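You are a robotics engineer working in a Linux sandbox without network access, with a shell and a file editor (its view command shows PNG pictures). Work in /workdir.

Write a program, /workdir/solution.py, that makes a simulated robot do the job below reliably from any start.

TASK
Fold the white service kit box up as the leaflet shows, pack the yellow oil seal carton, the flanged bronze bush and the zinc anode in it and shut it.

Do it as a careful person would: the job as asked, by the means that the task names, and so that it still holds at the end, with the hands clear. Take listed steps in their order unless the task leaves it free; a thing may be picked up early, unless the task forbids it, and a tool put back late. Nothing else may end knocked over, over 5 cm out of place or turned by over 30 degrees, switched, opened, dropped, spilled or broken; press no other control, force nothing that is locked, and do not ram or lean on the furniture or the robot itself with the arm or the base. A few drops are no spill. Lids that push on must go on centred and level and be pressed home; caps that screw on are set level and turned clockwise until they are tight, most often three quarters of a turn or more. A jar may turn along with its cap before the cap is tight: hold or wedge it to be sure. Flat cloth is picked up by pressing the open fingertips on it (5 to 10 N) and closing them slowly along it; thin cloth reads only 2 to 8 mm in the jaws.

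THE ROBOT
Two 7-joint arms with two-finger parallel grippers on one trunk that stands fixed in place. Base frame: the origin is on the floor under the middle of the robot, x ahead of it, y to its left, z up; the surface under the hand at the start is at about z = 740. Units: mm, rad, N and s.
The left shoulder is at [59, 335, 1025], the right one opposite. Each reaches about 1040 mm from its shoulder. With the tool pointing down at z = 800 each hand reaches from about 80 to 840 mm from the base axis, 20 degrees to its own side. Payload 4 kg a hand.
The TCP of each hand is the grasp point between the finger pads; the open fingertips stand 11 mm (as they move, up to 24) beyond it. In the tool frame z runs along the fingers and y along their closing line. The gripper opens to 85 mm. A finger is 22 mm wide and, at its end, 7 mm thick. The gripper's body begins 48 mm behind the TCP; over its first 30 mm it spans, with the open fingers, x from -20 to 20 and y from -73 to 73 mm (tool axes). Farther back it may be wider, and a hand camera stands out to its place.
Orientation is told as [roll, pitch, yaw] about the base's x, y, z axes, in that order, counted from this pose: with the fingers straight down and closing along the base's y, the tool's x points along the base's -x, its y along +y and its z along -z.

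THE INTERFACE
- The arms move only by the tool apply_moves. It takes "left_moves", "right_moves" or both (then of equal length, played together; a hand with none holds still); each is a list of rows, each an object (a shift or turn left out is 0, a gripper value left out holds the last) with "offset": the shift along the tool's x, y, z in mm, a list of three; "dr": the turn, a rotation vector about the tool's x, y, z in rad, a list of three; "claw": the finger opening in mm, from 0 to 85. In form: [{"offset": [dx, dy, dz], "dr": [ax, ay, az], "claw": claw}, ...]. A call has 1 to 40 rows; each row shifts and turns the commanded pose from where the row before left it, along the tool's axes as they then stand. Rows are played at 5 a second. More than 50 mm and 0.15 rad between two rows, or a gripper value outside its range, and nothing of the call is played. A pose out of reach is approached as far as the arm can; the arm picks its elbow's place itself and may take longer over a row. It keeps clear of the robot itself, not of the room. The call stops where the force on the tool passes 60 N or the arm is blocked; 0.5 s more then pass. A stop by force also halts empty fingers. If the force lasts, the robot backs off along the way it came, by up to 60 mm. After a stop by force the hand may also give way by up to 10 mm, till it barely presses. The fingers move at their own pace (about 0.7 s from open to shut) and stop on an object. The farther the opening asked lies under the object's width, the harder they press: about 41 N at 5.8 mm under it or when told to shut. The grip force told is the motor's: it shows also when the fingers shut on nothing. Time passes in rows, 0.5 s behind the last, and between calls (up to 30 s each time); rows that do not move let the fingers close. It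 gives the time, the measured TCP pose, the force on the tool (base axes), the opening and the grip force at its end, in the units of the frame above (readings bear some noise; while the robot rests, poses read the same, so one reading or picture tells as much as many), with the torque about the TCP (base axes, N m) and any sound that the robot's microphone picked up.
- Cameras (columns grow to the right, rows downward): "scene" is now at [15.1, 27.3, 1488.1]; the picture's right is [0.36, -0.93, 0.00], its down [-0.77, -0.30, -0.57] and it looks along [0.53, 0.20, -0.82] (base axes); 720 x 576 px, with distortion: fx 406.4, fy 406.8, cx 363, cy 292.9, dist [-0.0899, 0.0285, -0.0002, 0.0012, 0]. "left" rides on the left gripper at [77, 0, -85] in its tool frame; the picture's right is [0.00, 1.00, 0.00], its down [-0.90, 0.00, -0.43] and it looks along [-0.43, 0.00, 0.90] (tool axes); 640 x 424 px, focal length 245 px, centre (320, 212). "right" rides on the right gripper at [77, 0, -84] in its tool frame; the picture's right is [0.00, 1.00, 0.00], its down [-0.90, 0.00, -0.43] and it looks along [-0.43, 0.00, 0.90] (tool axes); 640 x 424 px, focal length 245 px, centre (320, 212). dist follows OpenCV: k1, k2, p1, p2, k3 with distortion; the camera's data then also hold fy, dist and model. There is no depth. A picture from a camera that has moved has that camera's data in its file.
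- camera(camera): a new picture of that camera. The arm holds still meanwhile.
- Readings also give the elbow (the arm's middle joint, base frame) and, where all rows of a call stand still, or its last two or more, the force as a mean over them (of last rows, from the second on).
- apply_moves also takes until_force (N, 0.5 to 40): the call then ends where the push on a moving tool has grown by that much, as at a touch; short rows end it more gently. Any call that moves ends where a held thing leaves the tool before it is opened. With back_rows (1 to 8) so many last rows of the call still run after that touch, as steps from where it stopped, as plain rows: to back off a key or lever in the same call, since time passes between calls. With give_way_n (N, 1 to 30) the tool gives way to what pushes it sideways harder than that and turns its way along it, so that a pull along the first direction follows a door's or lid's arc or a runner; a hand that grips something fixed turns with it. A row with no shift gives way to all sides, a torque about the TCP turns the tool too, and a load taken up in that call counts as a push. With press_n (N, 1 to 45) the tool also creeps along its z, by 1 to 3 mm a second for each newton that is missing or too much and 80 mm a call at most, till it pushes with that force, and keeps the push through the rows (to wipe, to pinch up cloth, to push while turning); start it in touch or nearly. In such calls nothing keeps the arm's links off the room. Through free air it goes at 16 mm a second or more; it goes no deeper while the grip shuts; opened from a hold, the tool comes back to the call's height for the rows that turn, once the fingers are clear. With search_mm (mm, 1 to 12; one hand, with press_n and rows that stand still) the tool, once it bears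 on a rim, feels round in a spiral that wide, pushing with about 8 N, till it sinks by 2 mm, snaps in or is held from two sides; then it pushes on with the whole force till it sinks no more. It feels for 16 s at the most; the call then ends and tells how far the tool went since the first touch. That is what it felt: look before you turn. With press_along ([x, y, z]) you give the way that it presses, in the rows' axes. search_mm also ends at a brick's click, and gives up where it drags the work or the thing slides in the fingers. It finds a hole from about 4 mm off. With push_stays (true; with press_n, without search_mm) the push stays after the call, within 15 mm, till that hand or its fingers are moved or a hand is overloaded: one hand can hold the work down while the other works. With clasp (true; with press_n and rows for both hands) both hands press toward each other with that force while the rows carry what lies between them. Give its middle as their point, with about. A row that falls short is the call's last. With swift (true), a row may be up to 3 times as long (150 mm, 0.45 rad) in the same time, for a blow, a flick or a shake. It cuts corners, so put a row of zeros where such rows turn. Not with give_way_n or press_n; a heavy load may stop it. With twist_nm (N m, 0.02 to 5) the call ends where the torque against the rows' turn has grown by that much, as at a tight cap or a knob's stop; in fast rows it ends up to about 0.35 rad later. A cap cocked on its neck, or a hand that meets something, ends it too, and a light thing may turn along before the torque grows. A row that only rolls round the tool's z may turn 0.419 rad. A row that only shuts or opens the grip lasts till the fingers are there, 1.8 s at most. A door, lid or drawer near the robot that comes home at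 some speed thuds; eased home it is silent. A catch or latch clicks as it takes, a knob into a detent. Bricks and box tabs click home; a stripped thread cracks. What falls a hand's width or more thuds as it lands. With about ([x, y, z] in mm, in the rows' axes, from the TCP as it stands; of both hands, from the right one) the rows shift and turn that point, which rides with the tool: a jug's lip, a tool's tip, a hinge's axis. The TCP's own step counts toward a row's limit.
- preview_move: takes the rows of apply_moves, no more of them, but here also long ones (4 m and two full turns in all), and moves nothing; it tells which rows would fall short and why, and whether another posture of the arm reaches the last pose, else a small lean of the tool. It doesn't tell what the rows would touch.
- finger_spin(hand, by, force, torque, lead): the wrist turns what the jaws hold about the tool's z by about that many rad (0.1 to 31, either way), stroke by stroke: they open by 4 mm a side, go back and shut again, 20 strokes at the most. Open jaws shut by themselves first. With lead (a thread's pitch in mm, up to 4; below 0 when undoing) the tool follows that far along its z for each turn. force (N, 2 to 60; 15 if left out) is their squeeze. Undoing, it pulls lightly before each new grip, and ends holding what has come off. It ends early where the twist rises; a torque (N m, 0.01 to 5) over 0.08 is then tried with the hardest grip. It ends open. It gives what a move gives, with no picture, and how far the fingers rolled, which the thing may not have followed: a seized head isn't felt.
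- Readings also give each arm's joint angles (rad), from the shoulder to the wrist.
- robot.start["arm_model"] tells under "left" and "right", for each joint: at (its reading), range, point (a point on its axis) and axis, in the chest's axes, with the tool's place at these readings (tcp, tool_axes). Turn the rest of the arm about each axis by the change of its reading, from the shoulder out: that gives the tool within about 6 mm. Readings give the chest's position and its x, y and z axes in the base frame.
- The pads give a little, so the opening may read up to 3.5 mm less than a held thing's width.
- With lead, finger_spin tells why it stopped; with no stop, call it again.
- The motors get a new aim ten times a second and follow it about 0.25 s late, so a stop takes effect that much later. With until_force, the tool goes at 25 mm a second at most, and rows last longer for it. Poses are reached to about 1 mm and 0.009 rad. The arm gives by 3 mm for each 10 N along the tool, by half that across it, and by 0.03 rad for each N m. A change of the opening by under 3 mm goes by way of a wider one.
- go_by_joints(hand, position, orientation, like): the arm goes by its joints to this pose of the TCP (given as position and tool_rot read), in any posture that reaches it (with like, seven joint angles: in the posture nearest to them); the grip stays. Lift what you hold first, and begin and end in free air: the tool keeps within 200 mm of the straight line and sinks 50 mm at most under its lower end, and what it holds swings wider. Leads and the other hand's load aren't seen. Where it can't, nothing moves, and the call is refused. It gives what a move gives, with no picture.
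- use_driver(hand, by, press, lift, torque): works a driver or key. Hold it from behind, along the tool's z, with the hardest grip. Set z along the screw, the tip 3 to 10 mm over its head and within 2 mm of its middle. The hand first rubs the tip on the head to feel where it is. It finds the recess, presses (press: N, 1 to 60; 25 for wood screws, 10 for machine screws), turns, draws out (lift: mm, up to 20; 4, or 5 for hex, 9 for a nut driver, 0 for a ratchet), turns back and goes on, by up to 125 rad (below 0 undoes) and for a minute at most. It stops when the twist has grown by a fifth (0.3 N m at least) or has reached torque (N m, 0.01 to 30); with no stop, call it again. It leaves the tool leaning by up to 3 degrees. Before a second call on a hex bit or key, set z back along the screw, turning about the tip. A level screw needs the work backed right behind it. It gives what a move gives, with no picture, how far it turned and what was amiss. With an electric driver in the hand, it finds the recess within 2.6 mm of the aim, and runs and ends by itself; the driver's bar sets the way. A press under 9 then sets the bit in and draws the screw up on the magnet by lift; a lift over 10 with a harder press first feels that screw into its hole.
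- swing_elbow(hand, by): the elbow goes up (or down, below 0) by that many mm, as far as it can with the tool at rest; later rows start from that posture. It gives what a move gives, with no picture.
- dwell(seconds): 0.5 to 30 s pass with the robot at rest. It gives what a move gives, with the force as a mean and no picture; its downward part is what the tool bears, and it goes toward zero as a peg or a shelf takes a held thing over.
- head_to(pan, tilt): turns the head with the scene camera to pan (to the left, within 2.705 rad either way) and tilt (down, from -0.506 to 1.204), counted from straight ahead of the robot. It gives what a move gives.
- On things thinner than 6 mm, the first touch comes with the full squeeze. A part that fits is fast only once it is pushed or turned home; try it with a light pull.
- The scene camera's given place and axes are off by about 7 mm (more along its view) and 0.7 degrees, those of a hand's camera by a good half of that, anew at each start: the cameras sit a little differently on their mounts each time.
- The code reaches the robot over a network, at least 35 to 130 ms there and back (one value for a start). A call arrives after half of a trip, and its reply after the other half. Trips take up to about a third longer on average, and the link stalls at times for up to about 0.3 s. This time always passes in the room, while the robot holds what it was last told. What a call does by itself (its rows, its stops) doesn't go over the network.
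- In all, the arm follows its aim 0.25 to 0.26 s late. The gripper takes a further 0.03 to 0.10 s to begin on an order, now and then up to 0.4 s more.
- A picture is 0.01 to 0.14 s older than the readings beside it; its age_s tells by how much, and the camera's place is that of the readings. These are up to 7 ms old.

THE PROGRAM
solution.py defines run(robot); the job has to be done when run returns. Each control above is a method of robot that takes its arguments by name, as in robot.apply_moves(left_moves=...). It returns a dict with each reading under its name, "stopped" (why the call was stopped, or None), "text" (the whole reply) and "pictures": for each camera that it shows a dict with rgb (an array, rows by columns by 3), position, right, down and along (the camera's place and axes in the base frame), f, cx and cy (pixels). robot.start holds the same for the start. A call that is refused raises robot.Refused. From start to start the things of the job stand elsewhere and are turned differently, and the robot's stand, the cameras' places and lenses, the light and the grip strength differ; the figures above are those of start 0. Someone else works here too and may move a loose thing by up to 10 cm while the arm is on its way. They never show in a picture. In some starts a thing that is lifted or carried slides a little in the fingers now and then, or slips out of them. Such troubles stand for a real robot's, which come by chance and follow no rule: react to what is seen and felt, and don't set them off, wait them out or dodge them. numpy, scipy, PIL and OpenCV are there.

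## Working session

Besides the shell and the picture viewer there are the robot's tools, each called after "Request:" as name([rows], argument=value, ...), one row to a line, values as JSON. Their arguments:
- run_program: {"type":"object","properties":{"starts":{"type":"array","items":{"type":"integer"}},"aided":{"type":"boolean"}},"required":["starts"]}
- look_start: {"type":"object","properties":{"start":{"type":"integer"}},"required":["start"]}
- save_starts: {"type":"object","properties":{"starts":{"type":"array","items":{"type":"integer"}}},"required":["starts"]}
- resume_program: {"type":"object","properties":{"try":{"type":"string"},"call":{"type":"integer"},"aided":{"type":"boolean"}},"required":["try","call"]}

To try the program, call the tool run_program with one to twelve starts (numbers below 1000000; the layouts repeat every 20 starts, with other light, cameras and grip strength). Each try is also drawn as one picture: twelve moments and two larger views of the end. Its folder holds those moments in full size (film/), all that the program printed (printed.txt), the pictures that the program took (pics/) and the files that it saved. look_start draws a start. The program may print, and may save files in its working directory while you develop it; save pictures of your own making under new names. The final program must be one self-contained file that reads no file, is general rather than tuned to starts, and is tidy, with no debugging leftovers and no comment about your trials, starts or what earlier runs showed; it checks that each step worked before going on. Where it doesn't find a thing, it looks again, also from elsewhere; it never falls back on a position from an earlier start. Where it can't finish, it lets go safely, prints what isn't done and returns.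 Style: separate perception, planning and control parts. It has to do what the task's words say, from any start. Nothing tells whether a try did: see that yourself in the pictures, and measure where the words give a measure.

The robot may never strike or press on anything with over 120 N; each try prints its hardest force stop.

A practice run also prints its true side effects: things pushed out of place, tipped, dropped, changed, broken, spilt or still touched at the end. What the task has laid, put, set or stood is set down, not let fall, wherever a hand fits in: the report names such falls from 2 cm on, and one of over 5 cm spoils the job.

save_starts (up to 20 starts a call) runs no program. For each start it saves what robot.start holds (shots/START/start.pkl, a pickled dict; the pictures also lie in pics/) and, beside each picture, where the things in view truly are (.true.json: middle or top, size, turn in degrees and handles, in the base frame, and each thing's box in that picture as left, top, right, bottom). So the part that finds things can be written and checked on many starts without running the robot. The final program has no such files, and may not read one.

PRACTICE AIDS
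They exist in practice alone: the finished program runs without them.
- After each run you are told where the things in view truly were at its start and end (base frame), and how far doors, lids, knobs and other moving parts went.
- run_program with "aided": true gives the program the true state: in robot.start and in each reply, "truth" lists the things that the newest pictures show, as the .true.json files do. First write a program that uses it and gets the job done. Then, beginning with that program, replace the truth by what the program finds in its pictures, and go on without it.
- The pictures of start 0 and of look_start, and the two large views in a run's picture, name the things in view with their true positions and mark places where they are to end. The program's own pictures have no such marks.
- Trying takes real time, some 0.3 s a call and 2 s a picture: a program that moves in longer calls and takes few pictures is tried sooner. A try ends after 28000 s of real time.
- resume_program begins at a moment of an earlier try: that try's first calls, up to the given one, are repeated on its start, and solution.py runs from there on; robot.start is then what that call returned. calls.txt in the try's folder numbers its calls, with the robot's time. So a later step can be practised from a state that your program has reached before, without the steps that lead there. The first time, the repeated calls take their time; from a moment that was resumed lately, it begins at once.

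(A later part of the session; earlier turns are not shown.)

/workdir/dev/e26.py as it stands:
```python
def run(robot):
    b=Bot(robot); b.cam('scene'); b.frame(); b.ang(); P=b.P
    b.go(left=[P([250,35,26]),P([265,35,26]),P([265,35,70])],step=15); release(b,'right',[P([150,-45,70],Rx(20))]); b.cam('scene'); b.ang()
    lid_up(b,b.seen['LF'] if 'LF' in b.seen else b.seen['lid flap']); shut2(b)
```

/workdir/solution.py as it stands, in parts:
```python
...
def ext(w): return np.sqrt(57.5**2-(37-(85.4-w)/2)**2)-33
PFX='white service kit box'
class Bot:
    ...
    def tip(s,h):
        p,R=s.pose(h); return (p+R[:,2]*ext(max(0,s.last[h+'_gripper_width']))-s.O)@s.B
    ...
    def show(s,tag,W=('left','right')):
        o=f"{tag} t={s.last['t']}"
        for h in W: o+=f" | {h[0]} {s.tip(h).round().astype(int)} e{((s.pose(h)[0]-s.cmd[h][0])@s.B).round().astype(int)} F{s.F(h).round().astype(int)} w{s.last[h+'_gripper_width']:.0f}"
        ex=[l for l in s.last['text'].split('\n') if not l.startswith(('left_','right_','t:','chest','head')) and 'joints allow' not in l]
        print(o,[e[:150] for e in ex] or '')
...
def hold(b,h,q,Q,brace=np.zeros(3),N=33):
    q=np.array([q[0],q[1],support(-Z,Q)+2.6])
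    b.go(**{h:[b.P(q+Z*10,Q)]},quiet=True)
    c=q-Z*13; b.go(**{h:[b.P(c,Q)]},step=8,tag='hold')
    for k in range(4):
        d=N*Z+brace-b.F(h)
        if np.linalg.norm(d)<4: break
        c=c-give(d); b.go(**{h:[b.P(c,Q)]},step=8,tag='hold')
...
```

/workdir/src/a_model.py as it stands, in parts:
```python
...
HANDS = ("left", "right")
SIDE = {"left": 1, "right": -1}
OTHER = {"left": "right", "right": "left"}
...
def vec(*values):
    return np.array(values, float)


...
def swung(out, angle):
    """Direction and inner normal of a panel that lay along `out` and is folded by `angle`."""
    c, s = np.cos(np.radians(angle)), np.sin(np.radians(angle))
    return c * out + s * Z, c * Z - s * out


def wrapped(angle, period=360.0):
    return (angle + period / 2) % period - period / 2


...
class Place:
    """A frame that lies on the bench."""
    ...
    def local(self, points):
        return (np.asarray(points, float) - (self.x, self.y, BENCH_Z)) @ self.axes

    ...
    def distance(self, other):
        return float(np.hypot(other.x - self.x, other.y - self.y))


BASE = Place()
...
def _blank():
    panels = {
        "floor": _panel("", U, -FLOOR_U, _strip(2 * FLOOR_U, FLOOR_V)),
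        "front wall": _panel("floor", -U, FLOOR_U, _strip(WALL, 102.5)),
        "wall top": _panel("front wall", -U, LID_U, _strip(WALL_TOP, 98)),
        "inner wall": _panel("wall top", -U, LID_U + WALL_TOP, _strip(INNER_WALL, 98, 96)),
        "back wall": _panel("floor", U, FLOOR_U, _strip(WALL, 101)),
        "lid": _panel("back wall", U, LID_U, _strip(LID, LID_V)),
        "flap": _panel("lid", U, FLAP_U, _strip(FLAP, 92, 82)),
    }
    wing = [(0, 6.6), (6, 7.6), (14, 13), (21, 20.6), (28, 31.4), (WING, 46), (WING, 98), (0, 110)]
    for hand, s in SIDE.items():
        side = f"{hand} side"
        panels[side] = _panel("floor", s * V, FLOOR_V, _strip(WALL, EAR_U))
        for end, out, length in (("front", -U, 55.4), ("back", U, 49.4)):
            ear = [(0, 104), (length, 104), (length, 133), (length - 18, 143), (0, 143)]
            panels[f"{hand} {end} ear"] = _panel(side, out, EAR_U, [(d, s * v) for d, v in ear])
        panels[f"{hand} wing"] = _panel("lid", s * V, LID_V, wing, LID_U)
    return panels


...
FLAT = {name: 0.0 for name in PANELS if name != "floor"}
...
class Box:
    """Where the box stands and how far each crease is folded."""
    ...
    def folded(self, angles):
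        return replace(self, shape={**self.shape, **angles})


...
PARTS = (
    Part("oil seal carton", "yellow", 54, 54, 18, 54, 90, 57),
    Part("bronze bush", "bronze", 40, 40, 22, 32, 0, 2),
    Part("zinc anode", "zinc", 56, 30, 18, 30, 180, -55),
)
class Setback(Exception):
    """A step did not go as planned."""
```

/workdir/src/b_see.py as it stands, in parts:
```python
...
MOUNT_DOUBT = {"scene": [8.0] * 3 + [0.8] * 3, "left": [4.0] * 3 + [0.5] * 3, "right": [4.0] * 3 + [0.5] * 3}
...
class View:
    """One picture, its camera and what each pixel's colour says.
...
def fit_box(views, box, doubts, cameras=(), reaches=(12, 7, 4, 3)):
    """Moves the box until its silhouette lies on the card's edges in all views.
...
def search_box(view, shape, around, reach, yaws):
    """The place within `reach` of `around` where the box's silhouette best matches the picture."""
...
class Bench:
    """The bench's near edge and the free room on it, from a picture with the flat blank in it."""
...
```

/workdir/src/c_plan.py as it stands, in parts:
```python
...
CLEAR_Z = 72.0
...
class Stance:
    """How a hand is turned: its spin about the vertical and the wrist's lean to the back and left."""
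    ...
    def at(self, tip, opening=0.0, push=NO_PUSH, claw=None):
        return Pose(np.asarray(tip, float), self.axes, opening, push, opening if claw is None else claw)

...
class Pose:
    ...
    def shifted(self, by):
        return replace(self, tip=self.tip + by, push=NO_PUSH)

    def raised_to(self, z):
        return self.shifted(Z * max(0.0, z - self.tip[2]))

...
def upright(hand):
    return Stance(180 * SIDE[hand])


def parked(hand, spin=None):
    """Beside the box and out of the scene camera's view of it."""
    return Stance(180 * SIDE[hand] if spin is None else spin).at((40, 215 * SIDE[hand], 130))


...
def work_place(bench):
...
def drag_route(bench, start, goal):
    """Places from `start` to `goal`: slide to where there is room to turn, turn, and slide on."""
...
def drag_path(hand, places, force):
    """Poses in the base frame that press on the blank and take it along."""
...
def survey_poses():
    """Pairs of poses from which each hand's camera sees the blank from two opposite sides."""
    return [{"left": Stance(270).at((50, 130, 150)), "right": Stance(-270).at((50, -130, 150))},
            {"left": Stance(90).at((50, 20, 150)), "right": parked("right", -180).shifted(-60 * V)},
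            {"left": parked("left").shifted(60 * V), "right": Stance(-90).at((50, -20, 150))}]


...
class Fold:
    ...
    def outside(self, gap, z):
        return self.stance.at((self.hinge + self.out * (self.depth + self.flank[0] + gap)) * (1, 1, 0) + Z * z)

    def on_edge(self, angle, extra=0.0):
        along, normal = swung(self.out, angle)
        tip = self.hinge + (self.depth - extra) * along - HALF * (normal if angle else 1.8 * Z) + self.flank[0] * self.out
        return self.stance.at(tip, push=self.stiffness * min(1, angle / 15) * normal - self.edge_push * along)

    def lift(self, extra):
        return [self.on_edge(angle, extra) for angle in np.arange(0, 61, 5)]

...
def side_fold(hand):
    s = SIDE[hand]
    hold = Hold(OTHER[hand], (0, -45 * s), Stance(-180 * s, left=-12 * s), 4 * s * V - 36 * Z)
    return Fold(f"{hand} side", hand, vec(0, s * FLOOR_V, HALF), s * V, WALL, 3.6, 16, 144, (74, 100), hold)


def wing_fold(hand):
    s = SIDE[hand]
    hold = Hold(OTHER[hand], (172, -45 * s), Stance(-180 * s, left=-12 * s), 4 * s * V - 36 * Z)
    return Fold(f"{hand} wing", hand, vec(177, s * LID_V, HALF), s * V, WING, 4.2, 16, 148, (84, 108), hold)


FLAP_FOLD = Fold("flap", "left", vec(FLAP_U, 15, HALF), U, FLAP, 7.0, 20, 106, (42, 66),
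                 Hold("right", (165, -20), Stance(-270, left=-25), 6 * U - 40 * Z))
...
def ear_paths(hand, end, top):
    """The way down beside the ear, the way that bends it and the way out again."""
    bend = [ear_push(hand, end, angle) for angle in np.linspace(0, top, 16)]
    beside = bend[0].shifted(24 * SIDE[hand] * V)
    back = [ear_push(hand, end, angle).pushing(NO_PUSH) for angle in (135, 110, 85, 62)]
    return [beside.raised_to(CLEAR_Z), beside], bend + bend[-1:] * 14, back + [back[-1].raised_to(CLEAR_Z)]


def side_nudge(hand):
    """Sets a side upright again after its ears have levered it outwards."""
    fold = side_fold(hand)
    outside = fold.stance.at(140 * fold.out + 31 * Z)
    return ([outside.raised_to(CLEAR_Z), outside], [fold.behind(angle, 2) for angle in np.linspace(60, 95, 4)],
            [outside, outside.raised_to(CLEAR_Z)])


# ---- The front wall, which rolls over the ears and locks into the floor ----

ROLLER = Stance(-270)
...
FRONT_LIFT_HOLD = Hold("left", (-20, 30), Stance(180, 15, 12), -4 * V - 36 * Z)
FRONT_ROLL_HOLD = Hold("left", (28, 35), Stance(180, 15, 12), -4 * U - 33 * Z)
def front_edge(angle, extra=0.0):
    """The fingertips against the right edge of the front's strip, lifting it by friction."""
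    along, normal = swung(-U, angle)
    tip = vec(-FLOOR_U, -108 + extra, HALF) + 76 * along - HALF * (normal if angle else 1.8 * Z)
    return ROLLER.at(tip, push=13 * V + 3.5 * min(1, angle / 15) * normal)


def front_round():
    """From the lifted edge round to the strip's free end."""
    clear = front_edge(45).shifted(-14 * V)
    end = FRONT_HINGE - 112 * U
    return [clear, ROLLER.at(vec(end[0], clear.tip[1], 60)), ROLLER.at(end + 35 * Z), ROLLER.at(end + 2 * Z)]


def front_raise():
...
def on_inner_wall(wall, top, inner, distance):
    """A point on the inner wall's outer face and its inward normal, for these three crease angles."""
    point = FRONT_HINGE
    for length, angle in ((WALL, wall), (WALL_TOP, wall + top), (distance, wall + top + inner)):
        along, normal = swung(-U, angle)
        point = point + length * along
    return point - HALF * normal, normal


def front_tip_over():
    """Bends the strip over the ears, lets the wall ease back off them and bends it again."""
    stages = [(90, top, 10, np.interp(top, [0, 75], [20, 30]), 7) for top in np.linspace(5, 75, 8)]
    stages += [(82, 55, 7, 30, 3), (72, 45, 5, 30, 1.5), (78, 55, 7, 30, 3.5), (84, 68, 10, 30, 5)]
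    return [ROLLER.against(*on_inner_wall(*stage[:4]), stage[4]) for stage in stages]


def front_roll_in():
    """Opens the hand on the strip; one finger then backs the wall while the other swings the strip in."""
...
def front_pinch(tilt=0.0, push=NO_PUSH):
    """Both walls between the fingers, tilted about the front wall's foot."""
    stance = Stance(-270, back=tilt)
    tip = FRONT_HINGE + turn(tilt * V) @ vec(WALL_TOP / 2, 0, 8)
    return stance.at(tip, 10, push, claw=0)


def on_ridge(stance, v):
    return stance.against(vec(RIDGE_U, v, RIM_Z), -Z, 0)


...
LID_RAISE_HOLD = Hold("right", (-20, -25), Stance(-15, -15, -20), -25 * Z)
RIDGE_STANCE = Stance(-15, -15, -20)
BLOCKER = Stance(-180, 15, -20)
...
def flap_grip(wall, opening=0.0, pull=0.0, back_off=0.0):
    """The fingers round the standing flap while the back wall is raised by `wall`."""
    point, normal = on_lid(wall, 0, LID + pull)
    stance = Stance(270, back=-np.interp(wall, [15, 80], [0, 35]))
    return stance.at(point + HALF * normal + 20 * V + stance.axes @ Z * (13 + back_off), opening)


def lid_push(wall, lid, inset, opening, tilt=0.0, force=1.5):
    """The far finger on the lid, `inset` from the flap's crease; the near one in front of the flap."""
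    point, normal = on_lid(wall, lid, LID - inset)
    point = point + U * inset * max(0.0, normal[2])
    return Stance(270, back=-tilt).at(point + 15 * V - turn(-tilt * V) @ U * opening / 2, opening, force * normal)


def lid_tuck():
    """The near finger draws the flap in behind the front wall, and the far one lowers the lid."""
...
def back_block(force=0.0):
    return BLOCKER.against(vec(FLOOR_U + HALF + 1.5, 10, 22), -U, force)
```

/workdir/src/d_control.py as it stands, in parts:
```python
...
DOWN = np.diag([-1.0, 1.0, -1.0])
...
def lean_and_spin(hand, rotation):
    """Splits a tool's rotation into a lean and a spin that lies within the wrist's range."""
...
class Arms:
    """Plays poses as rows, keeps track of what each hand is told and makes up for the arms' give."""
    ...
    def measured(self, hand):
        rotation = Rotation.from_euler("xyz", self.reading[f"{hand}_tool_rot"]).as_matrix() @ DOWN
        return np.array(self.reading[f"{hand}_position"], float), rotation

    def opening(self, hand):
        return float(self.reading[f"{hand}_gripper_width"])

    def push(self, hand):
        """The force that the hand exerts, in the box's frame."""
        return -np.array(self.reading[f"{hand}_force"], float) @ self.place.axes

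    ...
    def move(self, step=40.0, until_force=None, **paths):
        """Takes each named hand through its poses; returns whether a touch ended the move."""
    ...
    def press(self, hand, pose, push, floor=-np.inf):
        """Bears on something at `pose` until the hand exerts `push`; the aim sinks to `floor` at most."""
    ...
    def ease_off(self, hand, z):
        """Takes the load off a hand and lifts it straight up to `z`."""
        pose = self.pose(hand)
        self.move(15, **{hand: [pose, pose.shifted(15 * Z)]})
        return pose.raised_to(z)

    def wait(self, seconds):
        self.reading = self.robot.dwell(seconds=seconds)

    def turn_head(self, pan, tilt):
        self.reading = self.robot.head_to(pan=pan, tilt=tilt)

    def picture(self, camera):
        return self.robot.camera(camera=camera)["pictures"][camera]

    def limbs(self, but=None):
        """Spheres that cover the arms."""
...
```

```bash
cd /workdir; cat > src/e_job.py <<'E'
# ======================================================================================
# The job
# ======================================================================================

TRIES = 3
HEAD_PAN, HEAD_TILT = 0.2, 1.0
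CREASE_SECONDS = 6.0


class Job:
    def __init__(self, robot):
        self.arms = Arms(robot)
        self.mounts = {camera: np.zeros(6) for camera in MOUNT_DOUBT}
        self.box = self.bench = self.holding = None

    # ---- Looking ----

    def view(self, camera):
        return View(camera, self.arms.picture(camera), self.mounts[camera], self.arms.limbs(but=camera))

    def adopt(self, box):
        self.box, self.arms.place = box, box.place

    def look(self, *creases, cameras=("scene",)):
        """Finds the box again and measures these creases."""
        self.adopt(locate([self.view(camera) for camera in cameras], self.box, creases))

    def angle(self, crease):
        return self.box.shape[crease]

    # ---- Moving about and holding the box ----

    def lift_hands(self, z=CLEAR_Z):
        self.let_go()
        poses = {hand: self.arms.pose(hand) for hand in HANDS}
        low = {hand: pose.raised_to(z) for hand, pose in poses.items() if pose.tip[2] < z - 5}
        if low:
            self.arms.move(**low)

    def travel(self, **poses):
        """Over the box's walls to these poses; a hand that has far to spin does so beside the box."""
        self.lift_hands()
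        spins = {hand: lean_and_spin(hand, pose.axes @ DOWN)[2] for hand, pose in poses.items()}
        now = {hand: lean_and_spin(hand, self.arms.pose(hand).axes @ DOWN)[2] for hand in poses}
        if any(abs(spins[hand] - now[hand]) > 110 for hand in poses):
            self.arms.move(**{hand: [parked(hand, now[hand]), parked(hand, spins[hand])] for hand in poses})
        self.arms.move(**poses)

    def pin(self, hold, worker):
        """Pins the box with one hand and brings the other above its work."""
        if self.holding and (self.holding.hand, self.holding.spot) == (hold.hand, hold.spot):
            self.arms.move(**{OTHER[hold.hand]: worker})
            return
        self.travel(**{hold.hand: hold.pose.raised_to(CLEAR_Z), OTHER[hold.hand]: worker})
        self.look()
        self.bear_down(hold)

    def bear_down(self, hold):
        self.arms.move(**{hold.hand: hold.pose.shifted(8 * Z)})
        self.holding = hold
        self.arms.press(hold.hand, hold.pose, hold.push)
        self.look()

    def let_go(self, z=CLEAR_Z):
        if self.holding:
            hand, self.holding = self.holding.hand, None
            self.arms.move(**{hand: self.arms.ease_off(hand, z)})

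    # ---- The steps ----

    def find_blank(self):
        aside = {hand: upright(hand).at((380, 480 * SIDE[hand], 300)) for hand in HANDS}
        self.arms.place = BASE
        self.arms.move(**aside)
        self.arms.turn_head(HEAD_PAN, HEAD_TILT)
        view = self.view("scene")
        score, place = search_box(view, FLAT, Place(480, 150), 300, range(-180, 180, 4))
        box, _ = fit_box([view], Box(place, FLAT), {})
        self.adopt(box)
        self.bench = Bench(view, box.place)

    def drag_to(self, goal):
        """Both hands press on the box and slide it over the bench."""
        def paths():
            places = drag_route(self.bench, self.box.place, goal)
            self.arms.place = BASE
            return {hand: drag_path(hand, places, 10) for hand in HANDS}

        self.arms.move(**{hand: path[0].raised_to(CLEAR_Z + 20) for hand, path in paths().items()})
        self.look()
        ways = paths()
        self.arms.move(**{hand: path[0].shifted(10 * Z) for hand, path in ways.items()})
        self.arms.move(6, **{hand: path[0] for hand, path in ways.items()})
        self.arms.move(20, **ways)
        self.arms.move(15, **{hand: [path[-1].shifted(0 * Z), path[-1].shifted(15 * Z)] for hand, path in ways.items()})
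        self.arms.move(**{hand: path[-1].raised_to(CLEAR_Z + 20) for hand, path in ways.items()})
        self.adopt(replace(self.box, place=goal))
        self.arms.move(**{hand: parked(hand) for hand in HANDS})
        self.look()

    def survey(self):
        """Measures the blank's place closely, and with it how each camera sits on its mount."""
        views = [self.view("scene")]
        for poses in survey_poses():
            self.arms.move(**poses)
            views += [self.view(hand) for hand, pose in poses.items() if abs(pose.tip[1]) < 200]
        box, _ = fit_box(views, self.box, {}, tuple(self.mounts), (16, 10, 6, 4, 3, 3))
        self.adopt(box)
        self.arms.move(**{hand: parked(hand) for hand in HANDS})

    def place_blank(self):
        self.find_blank()
        goal = work_place(self.bench)
        for _ in range(TRIES):
            if self.box.place.distance(goal) < 10 and abs(wrapped(self.box.place.yaw - goal.yaw)) < 4:
                break
            self.drag_to(goal)
        self.survey()

    def lift_edge(self, fold):
        """Wedges the fingertips against the flat panel's edge and carries it up by friction."""
        arms, hand = self.arms, fold.hand
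        arms.move(**{hand: fold.outside(9, 12)})
        arms.move(6, **{hand: [fold.outside(6, -1), fold.on_edge(0, 1)]})
        path = fold.lift(1 + np.clip((fold.edge_push + arms.push(hand) @ fold.out) / 1.4, -3, 4))
        arms.move(6, **{hand: path})
        carried = arms.push(hand) @ swung(fold.out, 60)[0] < -3
        arms.move(15, **{hand: [path[-1].shifted(10 * fold.out + 6 * Z), fold.outside(12, fold.depth)]})
        return carried

    def bend(self, fold, top):
        arms, hand = self.arms, fold.hand
        arms.move(20, **{hand: [fold.outside(12, fold.depth), fold.outside(12, 4)]})
        arms.move(10, **{hand: fold.bend(top)})
        arms.wait(CREASE_SECONDS)
        back = fold.let_go(top)
        arms.move(20, **{hand: back + [back[-1].raised_to(CLEAR_Z), fold.outside(12, CLEAR_Z)]})

    def fold(self, fold):
        self.pin(fold.hold, fold.outside(12, CLEAR_Z))
        top = fold.overbend
        for _ in range(TRIES):
            if self.angle(fold.panel) < 20 and not self.lift_edge(fold):
                self.look(fold.panel)
                continue
            self.bend(fold, top)
            self.look(fold.panel, cameras=("scene", fold.hand))
            if self.angle(fold.panel) >= fold.rest[0]:
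                return
            top += 8
        raise Setback(f"the {fold.panel} does not stay up")

    def fold_ears(self, hand):
        arms = self.arms
        for end in ("back", "front"):
            down, bend, back = ear_paths(hand, end, 160)
            self.pin(side_fold(hand).hold, down[0])
            arms.move(30, **{hand: down})
            arms.move(12, **{hand: bend})
            arms.move(30, **{hand: back})
        down, nudge, back = side_nudge(hand)
        arms.move(**{hand: down})
        arms.move(8, **{hand: nudge})
        arms.move(**{hand: back})
        self.look(f"{hand} side", f"{hand} front ear", f"{hand} back ear", cameras=("scene", hand))

    def lift_front(self):
        arms = self.arms
        beside = front_edge(0).shifted(-8 * V)
        self.pin(FRONT_LIFT_HOLD, beside.raised_to(CLEAR_Z))
        arms.move(right=beside.raised_to(10))
        arms.move(6, right=[beside.shifted(2 * V), front_edge(0)])
        extra = np.clip((13 - arms.push("right") @ (V + 0.6 * Z)) / 1.4, -3, 4)
        arms.move(7, right=[front_edge(angle, extra) for angle in np.arange(0, 46, 5)])
        arms.move(25, right=front_round())
        self.let_go(25)
        arms.move(left=FRONT_ROLL_HOLD.pose.raised_to(25))
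        self.look("front wall")
        self.bear_down(FRONT_ROLL_HOLD)

    def roll_front(self):
        arms = self.arms
        self.lift_front()
        arms.move(12, right=front_raise())
        arms.move(8, right=front_tip_over())
        arms.move(8, right=front_roll_in())
        arms.move(8, right=[front_pinch()] * 5)
        for _ in range(TRIES):
            if arms.opening("right") < 12.5:
                break
            arms.move(8, right=[front_pinch(tilt) for tilt in (-2, -4, -6, -8, -8, -8, -6, -4, -2, 0, 3, 0)])
        arms.move(4, right=[front_pinch(push=-25 * Z)] * 3)
        pinch = front_pinch()
        opened = ROLLER.at(pinch.tip, 30)
        arms.move(8, right=[pinch] + [opened] * 4)
        arms.move(right=[opened.raised_to(CLEAR_Z)] + [on_ridge(ROLLER, -20).raised_to(CLEAR_Z)] * 4)
        arms.press("right", on_ridge(ROLLER, -20), -32 * Z)
        arms.move(right=arms.ease_off("right", CLEAR_Z))
        self.look("front wall", "wall top", "inner wall", cameras=("scene", "right", "left"))

    def raise_lid(self):
        arms = self.arms
        self.pin(LID_RAISE_HOLD, flap_grip(0, 45, 7, 60))
        arms.move(25, left=[flap_grip(0, 45, 7), flap_grip(0, 30, 3), flap_grip(0, 15)] + [flap_grip(0)] * 4)
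        arms.move(18, left=[flap_grip(wall, pull=2) for wall in np.linspace(0, 80, 13)[1:]])
        arms.wait(4)
        arms.move(18, left=[flap_grip(wall) for wall in np.linspace(80, 45, 5)[1:]])
        arms.move(25, left=[flap_grip(45, 45)] * 4 + [flap_grip(45, 45, back_off=50)])
        self.let_go()
        arms.move(left=parked("left", 270).raised_to(200), right=parked("right", -15))
        self.look("back wall", "flap", "lid")

    def pack(self, part):
        arms = self.arms
        centre, yaw = self.find_part(part)
        spin = wrapped(yaw + 180, 180) - 180
        stance, wide = Stance(spin), part.width + 18
        grasp = vec(*centre[:2], 9)
        arms.move(right=stance.at(grasp + 110 * Z, wide))
        self.view("right")
        arms.move(right=stance.at(grasp, wide))
        arms.move(right=stance.at(grasp, part.grip, claw=0))
        final = Stance(-90 if spin > -180 else -270)

        def carried(z):
            return final.at((2, part.spot, z), part.grip, claw=0)

        arms.move(right=[stance.at(grasp + 60 * Z, part.grip, claw=0), carried(69)])
        self.look()
        self.view("right")
        arms.move(right=[carried(69), carried(14)])
        arms.move(3, until_force=4, right=carried(2))
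        pose = replace(arms.pose("right"), claw=part.grip + 8)
        arms.move(right=[pose] * 3 + [pose.raised_to(CLEAR_Z + 20)])
        self.view("right")

    def shut(self):
        arms = self.arms
        arms.move(right=parked("right", -15))
        self.look("back wall", "flap", "lid")
        wall, lid = self.angle("back wall"), self.angle("lid")
        behind = lid_push(wall, lid, 28, 70).shifted(18 * U)
        ridge = on_ridge(RIDGE_STANCE, -70)
        arms.move(left=behind.raised_to(215), right=ridge.raised_to(CLEAR_Z))
        self.look()
        arms.move(left=behind, right=ridge.shifted(8 * Z))
        arms.press("right", ridge, -18 * Z)
        arms.move(15, left=[lid_push(angle, lid, np.interp(angle, [wall, 90], [28, 15]), 70) for angle in np.linspace(wall, 90, 6)]
                  + [lid_push(90, angle, 15, 70) for angle in np.linspace(lid, 35, 5)])
        arms.ease_off("right", CLEAR_Z)
        arms.move(right=[Stance(-15, 0, -20).at((-70, -170, 110)), Stance(-90, 0, -20).at((0, -200, 110)), BLOCKER.at((90, -150, 110))])
        arms.move(15, left=[lid_push(90, angle, 15, 70) for angle in np.linspace(35, 65, 5)])
        self.adopt(self.box.folded({"back wall": 90, "lid": 65}))
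        self.look()
        arms.move(right=[back_block().shifted(22 * U).raised_to(CLEAR_Z), back_block().shifted(17 * U)])
        arms.move(8, right=back_block())
        arms.move(left=[lid_push(90, 65, 15, 46)] * 3)
        left, right = lid_tuck()
        arms.move(8, left=left, right=right)
        arms.move(8, left=lid_push(90, 78, 43, 46, 10), right=back_block())
        opened = lid_push(90, 78, 43, 46, 10)
        opened = replace(opened, opening=60, claw=60).shifted(4 * Z)
        arms.move(15, left=[opened] * 2 + [opened.shifted(35 * Z)], right=back_block().shifted(25 * U))
        presser = Stance(270)
        arms.move(left=presser.at((-38, 0, 100)), right=[back_block().shifted(30 * U).raised_to(100), BLOCKER.at((100, -200, 120))])
        self.look("lid", "back wall", cameras=("scene", "left"))
        arms.move(left=presser.at((-38, 0, 65)))
        z = 46.0
        for _ in range(5):
            arms.move(4, left=[presser.at((-38, 0, z))] * 2)
            proud = arms.pose("left").tip[2] - 46.0
            if proud < 0.7 or arms.push("left")[2] < -30:
                break
            z -= proud
        arms.wait(4)
        arms.move(10, left=presser.at((-38, 0, 80)))
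        arms.move(left=parked("left", 270), right=parked("right"))
        arms.wait(5)
        self.look("lid", "back wall", "flap", cameras=("scene", "left", "right"))

    def steps(self):
        return [("slide the blank to a clear place", self.place_blank),
                ("fold up the right side", lambda: self.fold(side_fold("right"))),
                ("fold up the left side", lambda: self.fold(side_fold("left"))),
                ("fold in the left ears", lambda: self.fold_ears("left")),
                ("fold in the right ears", lambda: self.fold_ears("right")),
                ("roll the front wall over and lock it", self.roll_front),
                ("fold in the right wing", lambda: self.fold(wing_fold("right"))),
                ("fold in the left wing", lambda: self.fold(wing_fold("left"))),
                ("fold in the flap", lambda: self.fold(FLAP_FOLD)),
                ("raise the lid", self.raise_lid),
                *((f"pack the {part.name}", lambda part=part: self.pack(part)) for part in PARTS),
                ("shut the box", self.shut)]

    def run(self):
        steps = self.steps()
        for index, (name, step) in enumerate(steps):
            try:
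                step()
            except (Setback, self.arms.robot.Refused) as trouble:
                print(f"Stopped, because {trouble}. Not done: " + "; ".join(name for name, _ in steps[index:]) + ".")
                self.lift_hands(120)
                return
        print("The box is folded, packed and shut.")


def run(robot):
    Job(robot).run()
E
cat >> src/b_see.py <<'E'
def locate(views, box, creases):
    return fit_box(views, box, {name: 2.0 for name in box.shape if box.shape[name] > 5})[0]


E
cat > dev/hook.py <<'E'

# ---------------- development hook ----------------
import pickle, sys, time, traceback
np.set_printoptions(precision=1, suppress=True, linewidth=220)
PFX = 'white service kit box'
NAMES = {'lid flap': 'flap', 'left lid wing': 'left wing', 'right lid wing': 'right wing', 'front wall top': 'wall top', 'inner front wall': 'inner wall'}
SHORT = lambda k: ''.join(w[0] for w in k.split()).upper() if ' ' in k else k


class Spy:
    def __init__(s, robot):
        s.r, s.start, s.Refused = robot, robot.start, robot.Refused
        s.T, s.log, s.n, s.job, s.seen, s.now = {}, [], 0, None, {}, {}
        s.f = open('trace.txt', 'w'); s.take(robot.start)

    def take(s, r):
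        t = r.get('truth') or []
        if isinstance(t, dict): t = t.get('things', [])
        for x in t:
            s.T[x['name']] = x
            if 'now' in x and x['name'].startswith(PFX):
                k = x['name'].replace(PFX, '').strip(); s.now[NAMES.get(k, k)] = x['now']

    def place(s):
        b = s.T[PFX]; return Place(b['centre'][0], b['centre'][1], wrapped(b['yaw'] + 90))

    def say(s, *a):
        print(*a, file=s.f); s.f.flush()

    def __getattr__(s, name):
        def call(**kw):
            r = getattr(s.r, name)(**kw); s.n += 1; s.take(r); a = s.job.arms
            where = [f.name + ':' + str(f.lineno) for f in traceback.extract_stack()[:-1] if hasattr(Job, f.name) and f.name not in ('run', 'view', 'look')][-2:]
            e = {k: v for k, v in r.items() if k not in ('pictures', 'truth')}
            e.update(n=s.n, call=name, where=where, aim=dict(a.aim), T=dict(s.T), now=dict(s.now), box=s.job.box and (vars(s.job.box.place), s.job.box.shape),
                     hands=[h for h in HANDS if h + '_moves' in kw], mounts={k: v.copy() for k, v in s.job.mounts.items()})
            if name == 'camera':
                p = dict(r['pictures'][kw['camera']]); p['rgb'] = cv2.imencode('.png', np.ascontiguousarray(p['rgb']))[1]
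                e.update(camera=kw['camera'], picture=p, limbs=a.limbs(but=kw['camera']))
            s.log.append(e)
            o = f"{s.n} {r.get('t', 0):.0f}s {where[-1] if where else ''} {kw.get('camera', '')}"
            if name != 'camera':
                old, a.reading = a.reading, r
                for h in (e['hands'] or HANDS):
                    d = (a.measured(h)[0] - a.aim[h][0]) @ a.place.axes
                    o += f" |{h[0]} {a.pose(h).tip.round().astype(int)} e{d.round().astype(int)} P{a.push(h).round().astype(int)} w{a.opening(h):.0f}"
                a.reading = old
                ex = [l[:110] for l in r['text'].split('\n') if not l.startswith(('left_', 'right_', 't:', 'chest', 'head')) and 'joints allow' not in l]
                o += ' ' + ' '.join(ex)
            ch = {k: v for k, v in s.now.items() if abs(v - s.seen.get(k, 0)) >= 2}; s.seen.update(ch)
            o += ' ' + ' '.join(f'{SHORT(k)}={v:.0f}' for k, v in ch.items())
            if PFX in s.T:
                p = s.place(); q = s.seen.get('place')
                if q is None or p.distance(q) > 1.5 or abs(p.yaw - q.yaw) > 1: o += f' box({p.x:.0f},{p.y:.0f},{p.yaw:.0f})'; s.seen['place'] = p
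                if s.T[PFX].get('tilt'): o += f" tilt{s.T[PFX]['tilt']}"
            s.say(re.sub(r'\[ +', '[', re.sub(' +', ' ', o)))
            return r
        return call


def run(robot):
    spy = Spy(robot); job = Job(spy); spy.job = job
    real_locate = locate

    def aided_locate(views, box, creases):
        true = Box(spy.place(), {**box.shape, **{k: v for k, v in spy.now.items() if k in FLAT}})
        start = replace(true, place=box.place if box.place.distance(true.place) < 10 else true.place)
        found = real_locate(views, start, ()).place
        d = vec(found.x - true.place.x, found.y - true.place.y, wrapped(found.yaw - true.place.yaw))
        bad = np.abs(d).max() > 3 and np.abs(job.mounts['scene']).max() > 0
        spy.say('   seen-true', d, 'USING TRUTH' if bad else '')
        return true if bad else replace(true, place=found)

    def aided_part(part):
        t = next(x for k, x in spy.T.items() if k.endswith(part.name))
        return job.box.place.local(t['centre']), t['yaw'] - job.box.place.yaw

    if AID:
        globals()['locate'] = aided_locate
        job.find_part = aided_part
    steps = job.steps()
    if RESUME:
        RESUME(job, spy)
    job.steps = lambda: [(n, (lambda n=n, f=f: (spy.say('==', n), f()))) for n, f in steps[FIRST:LAST]]
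    try:
        job.run()
    except Exception:
        spy.say(traceback.format_exc()); print(traceback.format_exc()[-600:])
    finally:
        pickle.dump(spy.log, open('log.pkl', 'wb'))
        print(spy.n, 'calls', ' '.join(f'{SHORT(k)}={v:.0f}' for k, v in spy.now.items()))
E
cat > dev/build.sh <<'E'
#!/bin/bash
# build.sh final | build.sh AID FIRST LAST [extra.py]
cd /workdir
cat src/a_model.py src/b_see.py src/c_plan.py src/d_control.py src/e_job.py > solution.py
if [ "$1" != final ]; then
  echo -e "\nAID, FIRST, LAST, RESUME = $1, $2, $3, None" >> solution.py
  cat dev/hook.py >> solution.py
  [ -n "$4" ] && cat $4 >> solution.py
fi
python3 -c "exec(open('/workdir/solution.py').read())" && wc -l solution.py
E
chmod +x dev/build.sh; dev/build.sh True 0 99; grep -o "white service kit box [a-z ]*" -h -r shots/*/pics/*.true.json | sort | uniq -c; cat runs/034*/printed.txt | head -5
```

```text
1384 solution.py
     60 white service kit box back wall
     48 white service kit box front wall
     24 white service kit box inner wall
     60 white service kit box inside
     51 white service kit box left back ear
     33 white service kit box left front ear
     45 white service kit box left lid wing
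     57 white service kit box left side
     45 white service kit box lid
     30 white service kit box lid flap
     51 white service kit box right back ear
     18 white service kit box right front ear
     30 white service kit box right lid wing
     51 white service kit box right side
     33 white service kit box wall top
frame [443. 147. 740.] 1.0 0 742.0
     IW=89 LBE=87 LLW=91 LS=89 LF=20 RBE=88 RLW=91 RS=89 WT=90 | [443.0, 147.0, 742.0] 1.0 0
turn t=295.2 | l [280  40  69] e[ 0  0 -1] F[ 0 -1  0] w0 | r [164 -24  61] e[-1  1  1] F[-1  1  0] w0 
hold t=298.0 | r [165 -26   4] e[ 0 -1  4] F[-2 -1  4] w0 
hold t=299.0 | r [165 -25   3] e[ 4  0 18] F[-1 -4 20] w0 
```

Request:
run_program(starts=[8,2,4], aided=true)

```text
start 8: the program ran to its end; ended at 480 s after 276 calls; force stops 0; side effects: none; picture: runs/041_start8/film.png
truly, at the start (base frame, mm): white service kit box middle [449.0, 151.0, 741.0], turned -91.0 degrees; yellow oil seal carton middle [484.0, -127.0, 753.0], turned -95.0 degrees; white service kit box inside top [450.0, 151.0, 743.0], turned -91.0 degrees; flanged bronze bush middle [402.0, -119.0, 755.0], turned -95.0 degrees; zinc anode middle [323.0, -112.0, 753.0], turned -95.0 degrees; orange towel middle [630.0, -391.0, 761.0]; white service kit box back wall middle [534.0, 149.0, 741.0], turned to -0.0 degrees (shut 90.0, open 0.0); white service kit box lid middle [615.0, 147.0, 741.0], turned to -0.0 degrees (shut 90.0, open 0.0); white service kit box left back ear middle [537.0, 271.0, 741.0], turned to 0.0 degrees (shut 90.0, open 0.0); white service kit box left side middle [452.0, 274.0, 741.0], turned to 0.0 degrees (shut 90.0, open 0.0); white service kit box left lid wing middle [620.0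, 259.0, 741.0], turned to 0.0 degrees (shut 90.0, open 0.0); white service kit box right back ear middle [531.0, 26.0, 741.0], turned to 0.0 degrees (shut 90.0, open 0.0); white service kit box front wall middle [363.0, 153.0, 741.0], turned to -0.0 degrees (shut 90.0, open 0.0); white service kit box right side middle [446.0, 28.0, 741.0], turned to 0.0 degrees (shut 90.0, open 0.0); white service kit box right lid wing middle [615.0, 34.0, 741.0], turned to 0.0 degrees (shut 90.0, open 0.0); white service kit box lid flap middle [691.0, 145.0, 741.0], turned to 0.0 degrees (shut 90.0, open 0.0)
truly, at the end (base frame, mm): white service kit box middle [436.0, 153.0, 741.0], turned -93.0 degrees; white service kit box inside top [437.0, 153.0, 743.0], turned -93.0 degrees; white service kit box left lid wing middle [445.0, 250.0, 769.0], turned to 89.2 degrees (shut 90.0, open 0.0); white service kit box left side middle [440.0, 255.0, 763.0], turned to 89.1 degrees (shut 90.0, open 0.0); blue picking tray middle [402.0, -119.0, 745.0], turned -95.0 degrees; white service kit box right lid wing middle [435.0, 56.0, 769.0], turned to 90.1 degrees (shut 90.0, open 0.0); white service kit box right side middle [431.0, 52.0, 763.0], turned to 89.1 degrees (shut 90.0, open 0.0); white service kit box right back ear middle [493.0, 73.0, 763.0], turned to 89.3 degrees (shut 90.0, open 0.0); white service kit box lid middle [443.0, 153.0, 785.0], turned to 92.6 degrees (shut 90.0, open 0.0); white service kit box back wall middle [501.0, 150.0, 763.0], turned to 87.0 degrees (shut 90.0, open 0.0); white service kit box wall top middle [375.0, 156.0, 785.0], turned to 90.4 degrees (shut 90.0, open 0.0); white service kit box lid flap middle [383.0, 156.0, 768.0], turned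 to 86.8 degrees (shut 90.0, open 0.0); white service kit box inner wall middle [378.0, 156.0, 763.0], turned to 88.7 degrees (shut 90.0, open 0.0); white service kit box front wall middle [371.0, 156.0, 763.0], turned to 89.3 degrees (shut 90.0, open 0.0); orange towel middle [630.0, -391.0, 761.0]; leaflet middle [891.0, 65.0, 873.0], turned -98.0 degrees
truly, parts that move: white service kit box back wall turns from 90 (shut) to 0 (open) degrees: -0 at the start, -0.2 to 90.6 on the way, 87 at the end; white service kit box lid turns from 90 (shut) to 0 (open) degrees: -0 at the start, -0.1 to 92.6 on the way, 92.6 at the end; white service kit box left back ear turns from 90 (shut) to 0 (open) degrees: 0 at the start, -14.3 to 156.9 on the way, 89.3 at the end; white service kit box left side turns from 90 (shut) to 0 (open) degrees: 0 at the start, 0 to 141.2 on the way, 89.1 at the end; white service kit box left lid wing turns from 90 (shut) to 0 (open) degrees: 0 at the start, 0 to 153.2 on the way, 89.2 at the end; white service kit box right back ear turns from 90 (shut) to 0 (open) degrees: 0 at the start, -21.6 to 158.5 on the way, 89.3 at the end; white service kit box front wall turns from 90 (shut) to 0 (open) degrees: -0 at the start, -0 to 91 on the way, 89.3 at the end; white service kit box right side turns from 90 (shut) to 0 (open) degrees: 0 at the start, 0 to 143.8 on the way, 89.1 at the end
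The box is folded, packed and shut.
276 calls BW=87 lid=93 LBE=89 LS=89 LW=89 RBE=89 FW=89 RS=89 RW=90 flap=87 LFE=90 RFE=90 WT=90 IW=89

start 2: the program ran to its end; ended at 514 s after 296 calls; force stops 0; side effects: none; picture: runs/041_start2/film.png
truly, at the start (base frame, mm): white service kit box middle [497.0, 185.0, 741.0], turned -24.0 degrees; yellow oil seal carton middle [384.0, -73.0, 753.0], turned 4.0 degrees; white service kit box inside top [498.0, 187.0, 743.0], turned -24.0 degrees; flanged bronze bush middle [390.0, -155.0, 755.0], turned 4.0 degrees; zinc anode middle [396.0, -235.0, 753.0], turned 4.0 degrees; white service kit box left back ear middle [420.0, 314.0, 741.0], turned to 0.0 degrees (shut 90.0, open 0.0); white service kit box back wall middle [533.0, 263.0, 741.0], turned to -0.0 degrees (shut 90.0, open 0.0); white service kit box left side middle [385.0, 236.0, 741.0], turned to 0.0 degrees (shut 90.0, open 0.0); white service kit box left lid wing middle [464.0, 386.0, 741.0], turned to 0.0 degrees (shut 90.0, open 0.0); white service kit box lid middle [566.0, 337.0, 741.0], turned to -0.0 degrees (shut 90.0, open 0.0); white service kit box front wall middle [462.0, 107.0, 741.0], turned to -0.0 degrees (shut 90.0, open 0.0); white service kit box left front ear middle [349.0, 156.0, 741.0], turned to -0.0 degrees (shut 90.0, open 0.0); white service kit box lid flap middle [597.0, 406.0, 741.0], turned to 0.0 degrees (shut 90.0, open 0.0); white service kit box right back ear middle [644.0, 212.0, 741.0], turned to 0.0 degrees (shut 90.0, open 0.0); white service kit box wall top middle [451.0, 84.0, 741.0], turned to -0.0 degrees (shut 90.0, open 0.0); white service kit box right side middle [609.0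, 134.0, 741.0], turned to 0.0 degrees (shut 90.0, open 0.0)
truly, at the end (base frame, mm): white service kit box middle [403.0, 153.0, 741.0], turned -70.0 degrees; yellow oil seal carton middle [393.0, 207.0, 752.0], turned -71.0 degrees; white service kit box inside top [405.0, 153.0, 743.0], turned -70.0 degrees; flanged bronze bush middle [404.0, 157.0, 754.0], turned -70.0 degrees; zinc anode middle [423.0, 101.0, 752.0], turned -70.0 degrees; white service kit box right lid wing middle [493.0, 82.0, 833.0], turned to 88.9 degrees (shut 90.0, open 0.0); white service kit box left lid wing middle [427.0, 265.0, 833.0], turned to 86.7 degrees (shut 90.0, open 0.0); white service kit box right side middle [438.0, 55.0, 763.0], turned to 83.1 degrees (shut 90.0, open 0.0); white service kit box left side middle [367.0, 253.0, 763.0], turned to 77.1 degrees (shut 90.0, open 0.0); white service kit box right front ear middle [376.0, 61.0, 766.0], turned to 99.0 degrees (shut 90.0, open 0.0); white service kit box right back ear middle [488.0, 98.0, 766.0], turned to 87.9 degrees (shut 90.0, open 0.0); white service kit box left front ear middle [283.0, 231.0, 761.0], turned to -17.5 degrees (shut 90.0, open 0.0); blue picking tray middle [390.0, -155.0, 745.0], turned 4.0 degrees; white service kit box left back ear middle [433.0, 251.0, 768.0], turned to 87.8 degrees (shut 90.0, open 0.0); white service kit box lid flap middle [458.0, 172.0, 908.0], turned to 6.9 degrees (shut 90.0, open 0.0); white service kit box lid middle [475.0, 179.0, 834.0], turned to 48.9 degrees (shut 90.0, open 0.0)
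truly, parts that move: white service kit box left back ear turns from 90 (shut) to 0 (open) degrees: 0 at the start, -20.8 to 159.3 on the way, 87.8 at the end; white service kit box back wall turns from 90 (shut) to 0 (open) degrees: -0 at the start, -0.2 to 96 on the way, 91.8 at the end; white service kit box left side turns from 90 (shut) to 0 (open) degrees: 0 at the start, 0 to 143.5 on the way, 77.1 at the end; white service kit box left lid wing turns from 90 (shut) to 0 (open) degrees: 0 at the start, 0 to 156.6 on the way, 86.7 at the end; white service kit box lid turns from 90 (shut) to 0 (open) degrees: -0 at the start, -0.4 to 85.6 on the way, 48.9 at the end; white service kit box front wall turns from 90 (shut) to 0 (open) degrees: -0 at the start, -0 to 101 on the way, 48.8 at the end; white service kit box left front ear turns from 90 (shut) to 0 (open) degrees: -0 at the start, -25.2 to 0.2 on the way, -17.5 at the end; white service kit box lid flap turns from 90 (shut) to 0 (open) degrees: 0 at the start, -16.2 to 115.7 on the way, 6.9 at the end
The box is folded, packed and shut.
296 calls LBE=88 BW=92 LS=77 LW=87 lid=49 FW=49 LFE=-18 flap=7 RBE=88 WT=92 RS=83 RFE=99 IW=10 RW=89

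start 4: the program ran to its end; ended at 522 s after 306 calls; force stops 0; side effects: none; picture: runs/041_start4/film.png
truly, at the start (base frame, mm): white service kit box middle [551.0, 108.0, 741.0], turned -86.0 degrees; yellow oil seal carton middle [712.0, -135.0, 753.0], turned -96.0 degrees; white service kit box inside top [552.0, 108.0, 743.0], turned -86.0 degrees; flanged bronze bush middle [630.0, -126.0, 755.0], turned -96.0 degrees; zinc anode middle [551.0, -117.0, 753.0], turned -96.0 degrees; white service kit box left front ear middle [455.0, 225.0, 741.0], turned to -0.0 degrees (shut 90.0, open 0.0); white service kit box wall top middle [440.0, 101.0, 741.0], turned to -0.0 degrees (shut 90.0, open 0.0); white service kit box inner wall middle [416.0, 99.0, 741.0], turned to 0.0 degrees (shut 90.0, open 0.0); white service kit box front wall middle [465.0, 102.0, 741.0], turned to -0.0 degrees (shut 90.0, open 0.0); white service kit box left side middle [542.0, 231.0, 741.0], turned to 0.0 degrees (shut 90.0, open 0.0); blue picking tray middle [630.0, -126.0, 745.0], turned -96.0 degrees; white service kit box right front ear middle [472.0, -21.0, 741.0], turned to -0.0 degrees (shut 90.0, open 0.0); white service kit box left back ear middle [627.0, 237.0, 741.0], turned to 0.0 degrees (shut 90.0, open 0.0); white service kit box back wall middle [636.0, 114.0, 741.0], turned to -0.0 degrees (shut 90.0, open 0.0); white service kit box right side middle [559.0, -15.0, 741.0], turned to 0.0 degrees (shut 90.0, open 0.0); white service kit box right back ear middle [644.0, -8.0, 741.0], turned to 0.0 degrees (shut 90.0, open 0.0)
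truly, at the end (base frame, mm): white service kit box middle [450.0, 190.0, 741.0], turned -80.0 degrees; yellow oil seal carton middle [442.0, 243.0, 752.0], turned -81.0 degrees; white service kit box inside top [451.0, 190.0, 743.0], turned -80.0 degrees; flanged bronze bush middle [448.0, 189.0, 754.0], turned -81.0 degrees; zinc anode middle [456.0, 134.0, 752.0], turned -80.0 degrees; white service kit box right lid wing middle [526.0, 104.0, 831.0], turned to 87.4 degrees (shut 90.0, open 0.0); white service kit box left lid wing middle [491.0, 294.0, 831.0], turned to 98.0 degrees (shut 90.0, open 0.0); white service kit box left side middle [431.0, 290.0, 763.0], turned to 89.1 degrees (shut 90.0, open 0.0); white service kit box right side middle [468.0, 90.0, 763.0], turned to 89.1 degrees (shut 90.0, open 0.0); white service kit box right back ear middle [524.0, 125.0, 763.0], turned to 88.0 degrees (shut 90.0, open 0.0); white service kit box left back ear middle [496.0, 277.0, 763.0], turned to 88.4 degrees (shut 90.0, open 0.0); blue picking tray middle [630.0, -126.0, 745.0], turned -96.0 degrees; white service kit box lid flap middle [507.0, 200.0, 906.0], turned to -6.1 degrees (shut 90.0, open 0.0); white service kit box lid middle [524.0, 203.0, 832.0], turned to 54.1 degrees (shut 90.0, open 0.0); white service kit box back wall middle [526.0, 204.0, 758.0], turned to 50.9 degrees (shut 90.0, open 0.0); white service kit box wall top middle [389.0, 179.0, 785.0], turned to 90.2 degrees (shut 90.0, open 0.0)
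truly, parts that move: white service kit box left front ear turns from 90 (shut) to 0 (open) degrees: -0 at the start, -22.5 to 156.4 on the way, 89.5 at the end; white service kit box wall top turns from 90 (shut) to 0 (open) degrees: -0 at the start, -2 to 98.3 on the way, 90.2 at the end; white service kit box inner wall turns from 90 (shut) to 0 (open) degrees: 0 at the start, -0.6 to 107.7 on the way, 88.9 at the end; white service kit box front wall turns from 90 (shut) to 0 (open) degrees: -0 at the start, -0.1 to 91.3 on the way, 89.3 at the end; white service kit box left side turns from 90 (shut) to 0 (open) degrees: 0 at the start, 0 to 144.1 on the way, 89.1 at the end; white service kit box right front ear turns from 90 (shut) to 0 (open) degrees: -0 at the start, -16.6 to 155.2 on the way, 89.5 at the end; white service kit box left back ear turns from 90 (shut) to 0 (open) degrees: 0 at the start, -22.5 to 157.6 on the way, 88.4 at the end; white service kit box back wall turns from 90 (shut) to 0 (open) degrees: -0 at the start, -0.2 to 90.6 on the way, 50.9 at the end
The box is folded, packed and shut.
306 calls LFE=90 WT=90 IW=89 FW=89 LS=89 RFE=90 LBE=88 BW=51 RS=89 RBE=88 lid=54 LW=98 flap=-6 RW=87
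```

```bash
cd /workdir; ls runs | tail -3; ls runs/041*
```

```text
041_start2
041_start4
041_start8
runs/041_start2:
calls.txt
film
film.png
log.pkl
pics
printed.txt
solution.py
trace.txt

runs/041_start4:
calls.txt
film
film.png
log.pkl
pics
printed.txt
solution.py
trace.txt

runs/041_start8:
calls.txt
film
film.png
log.pkl
pics
printed.txt
solution.py
trace.txt
```

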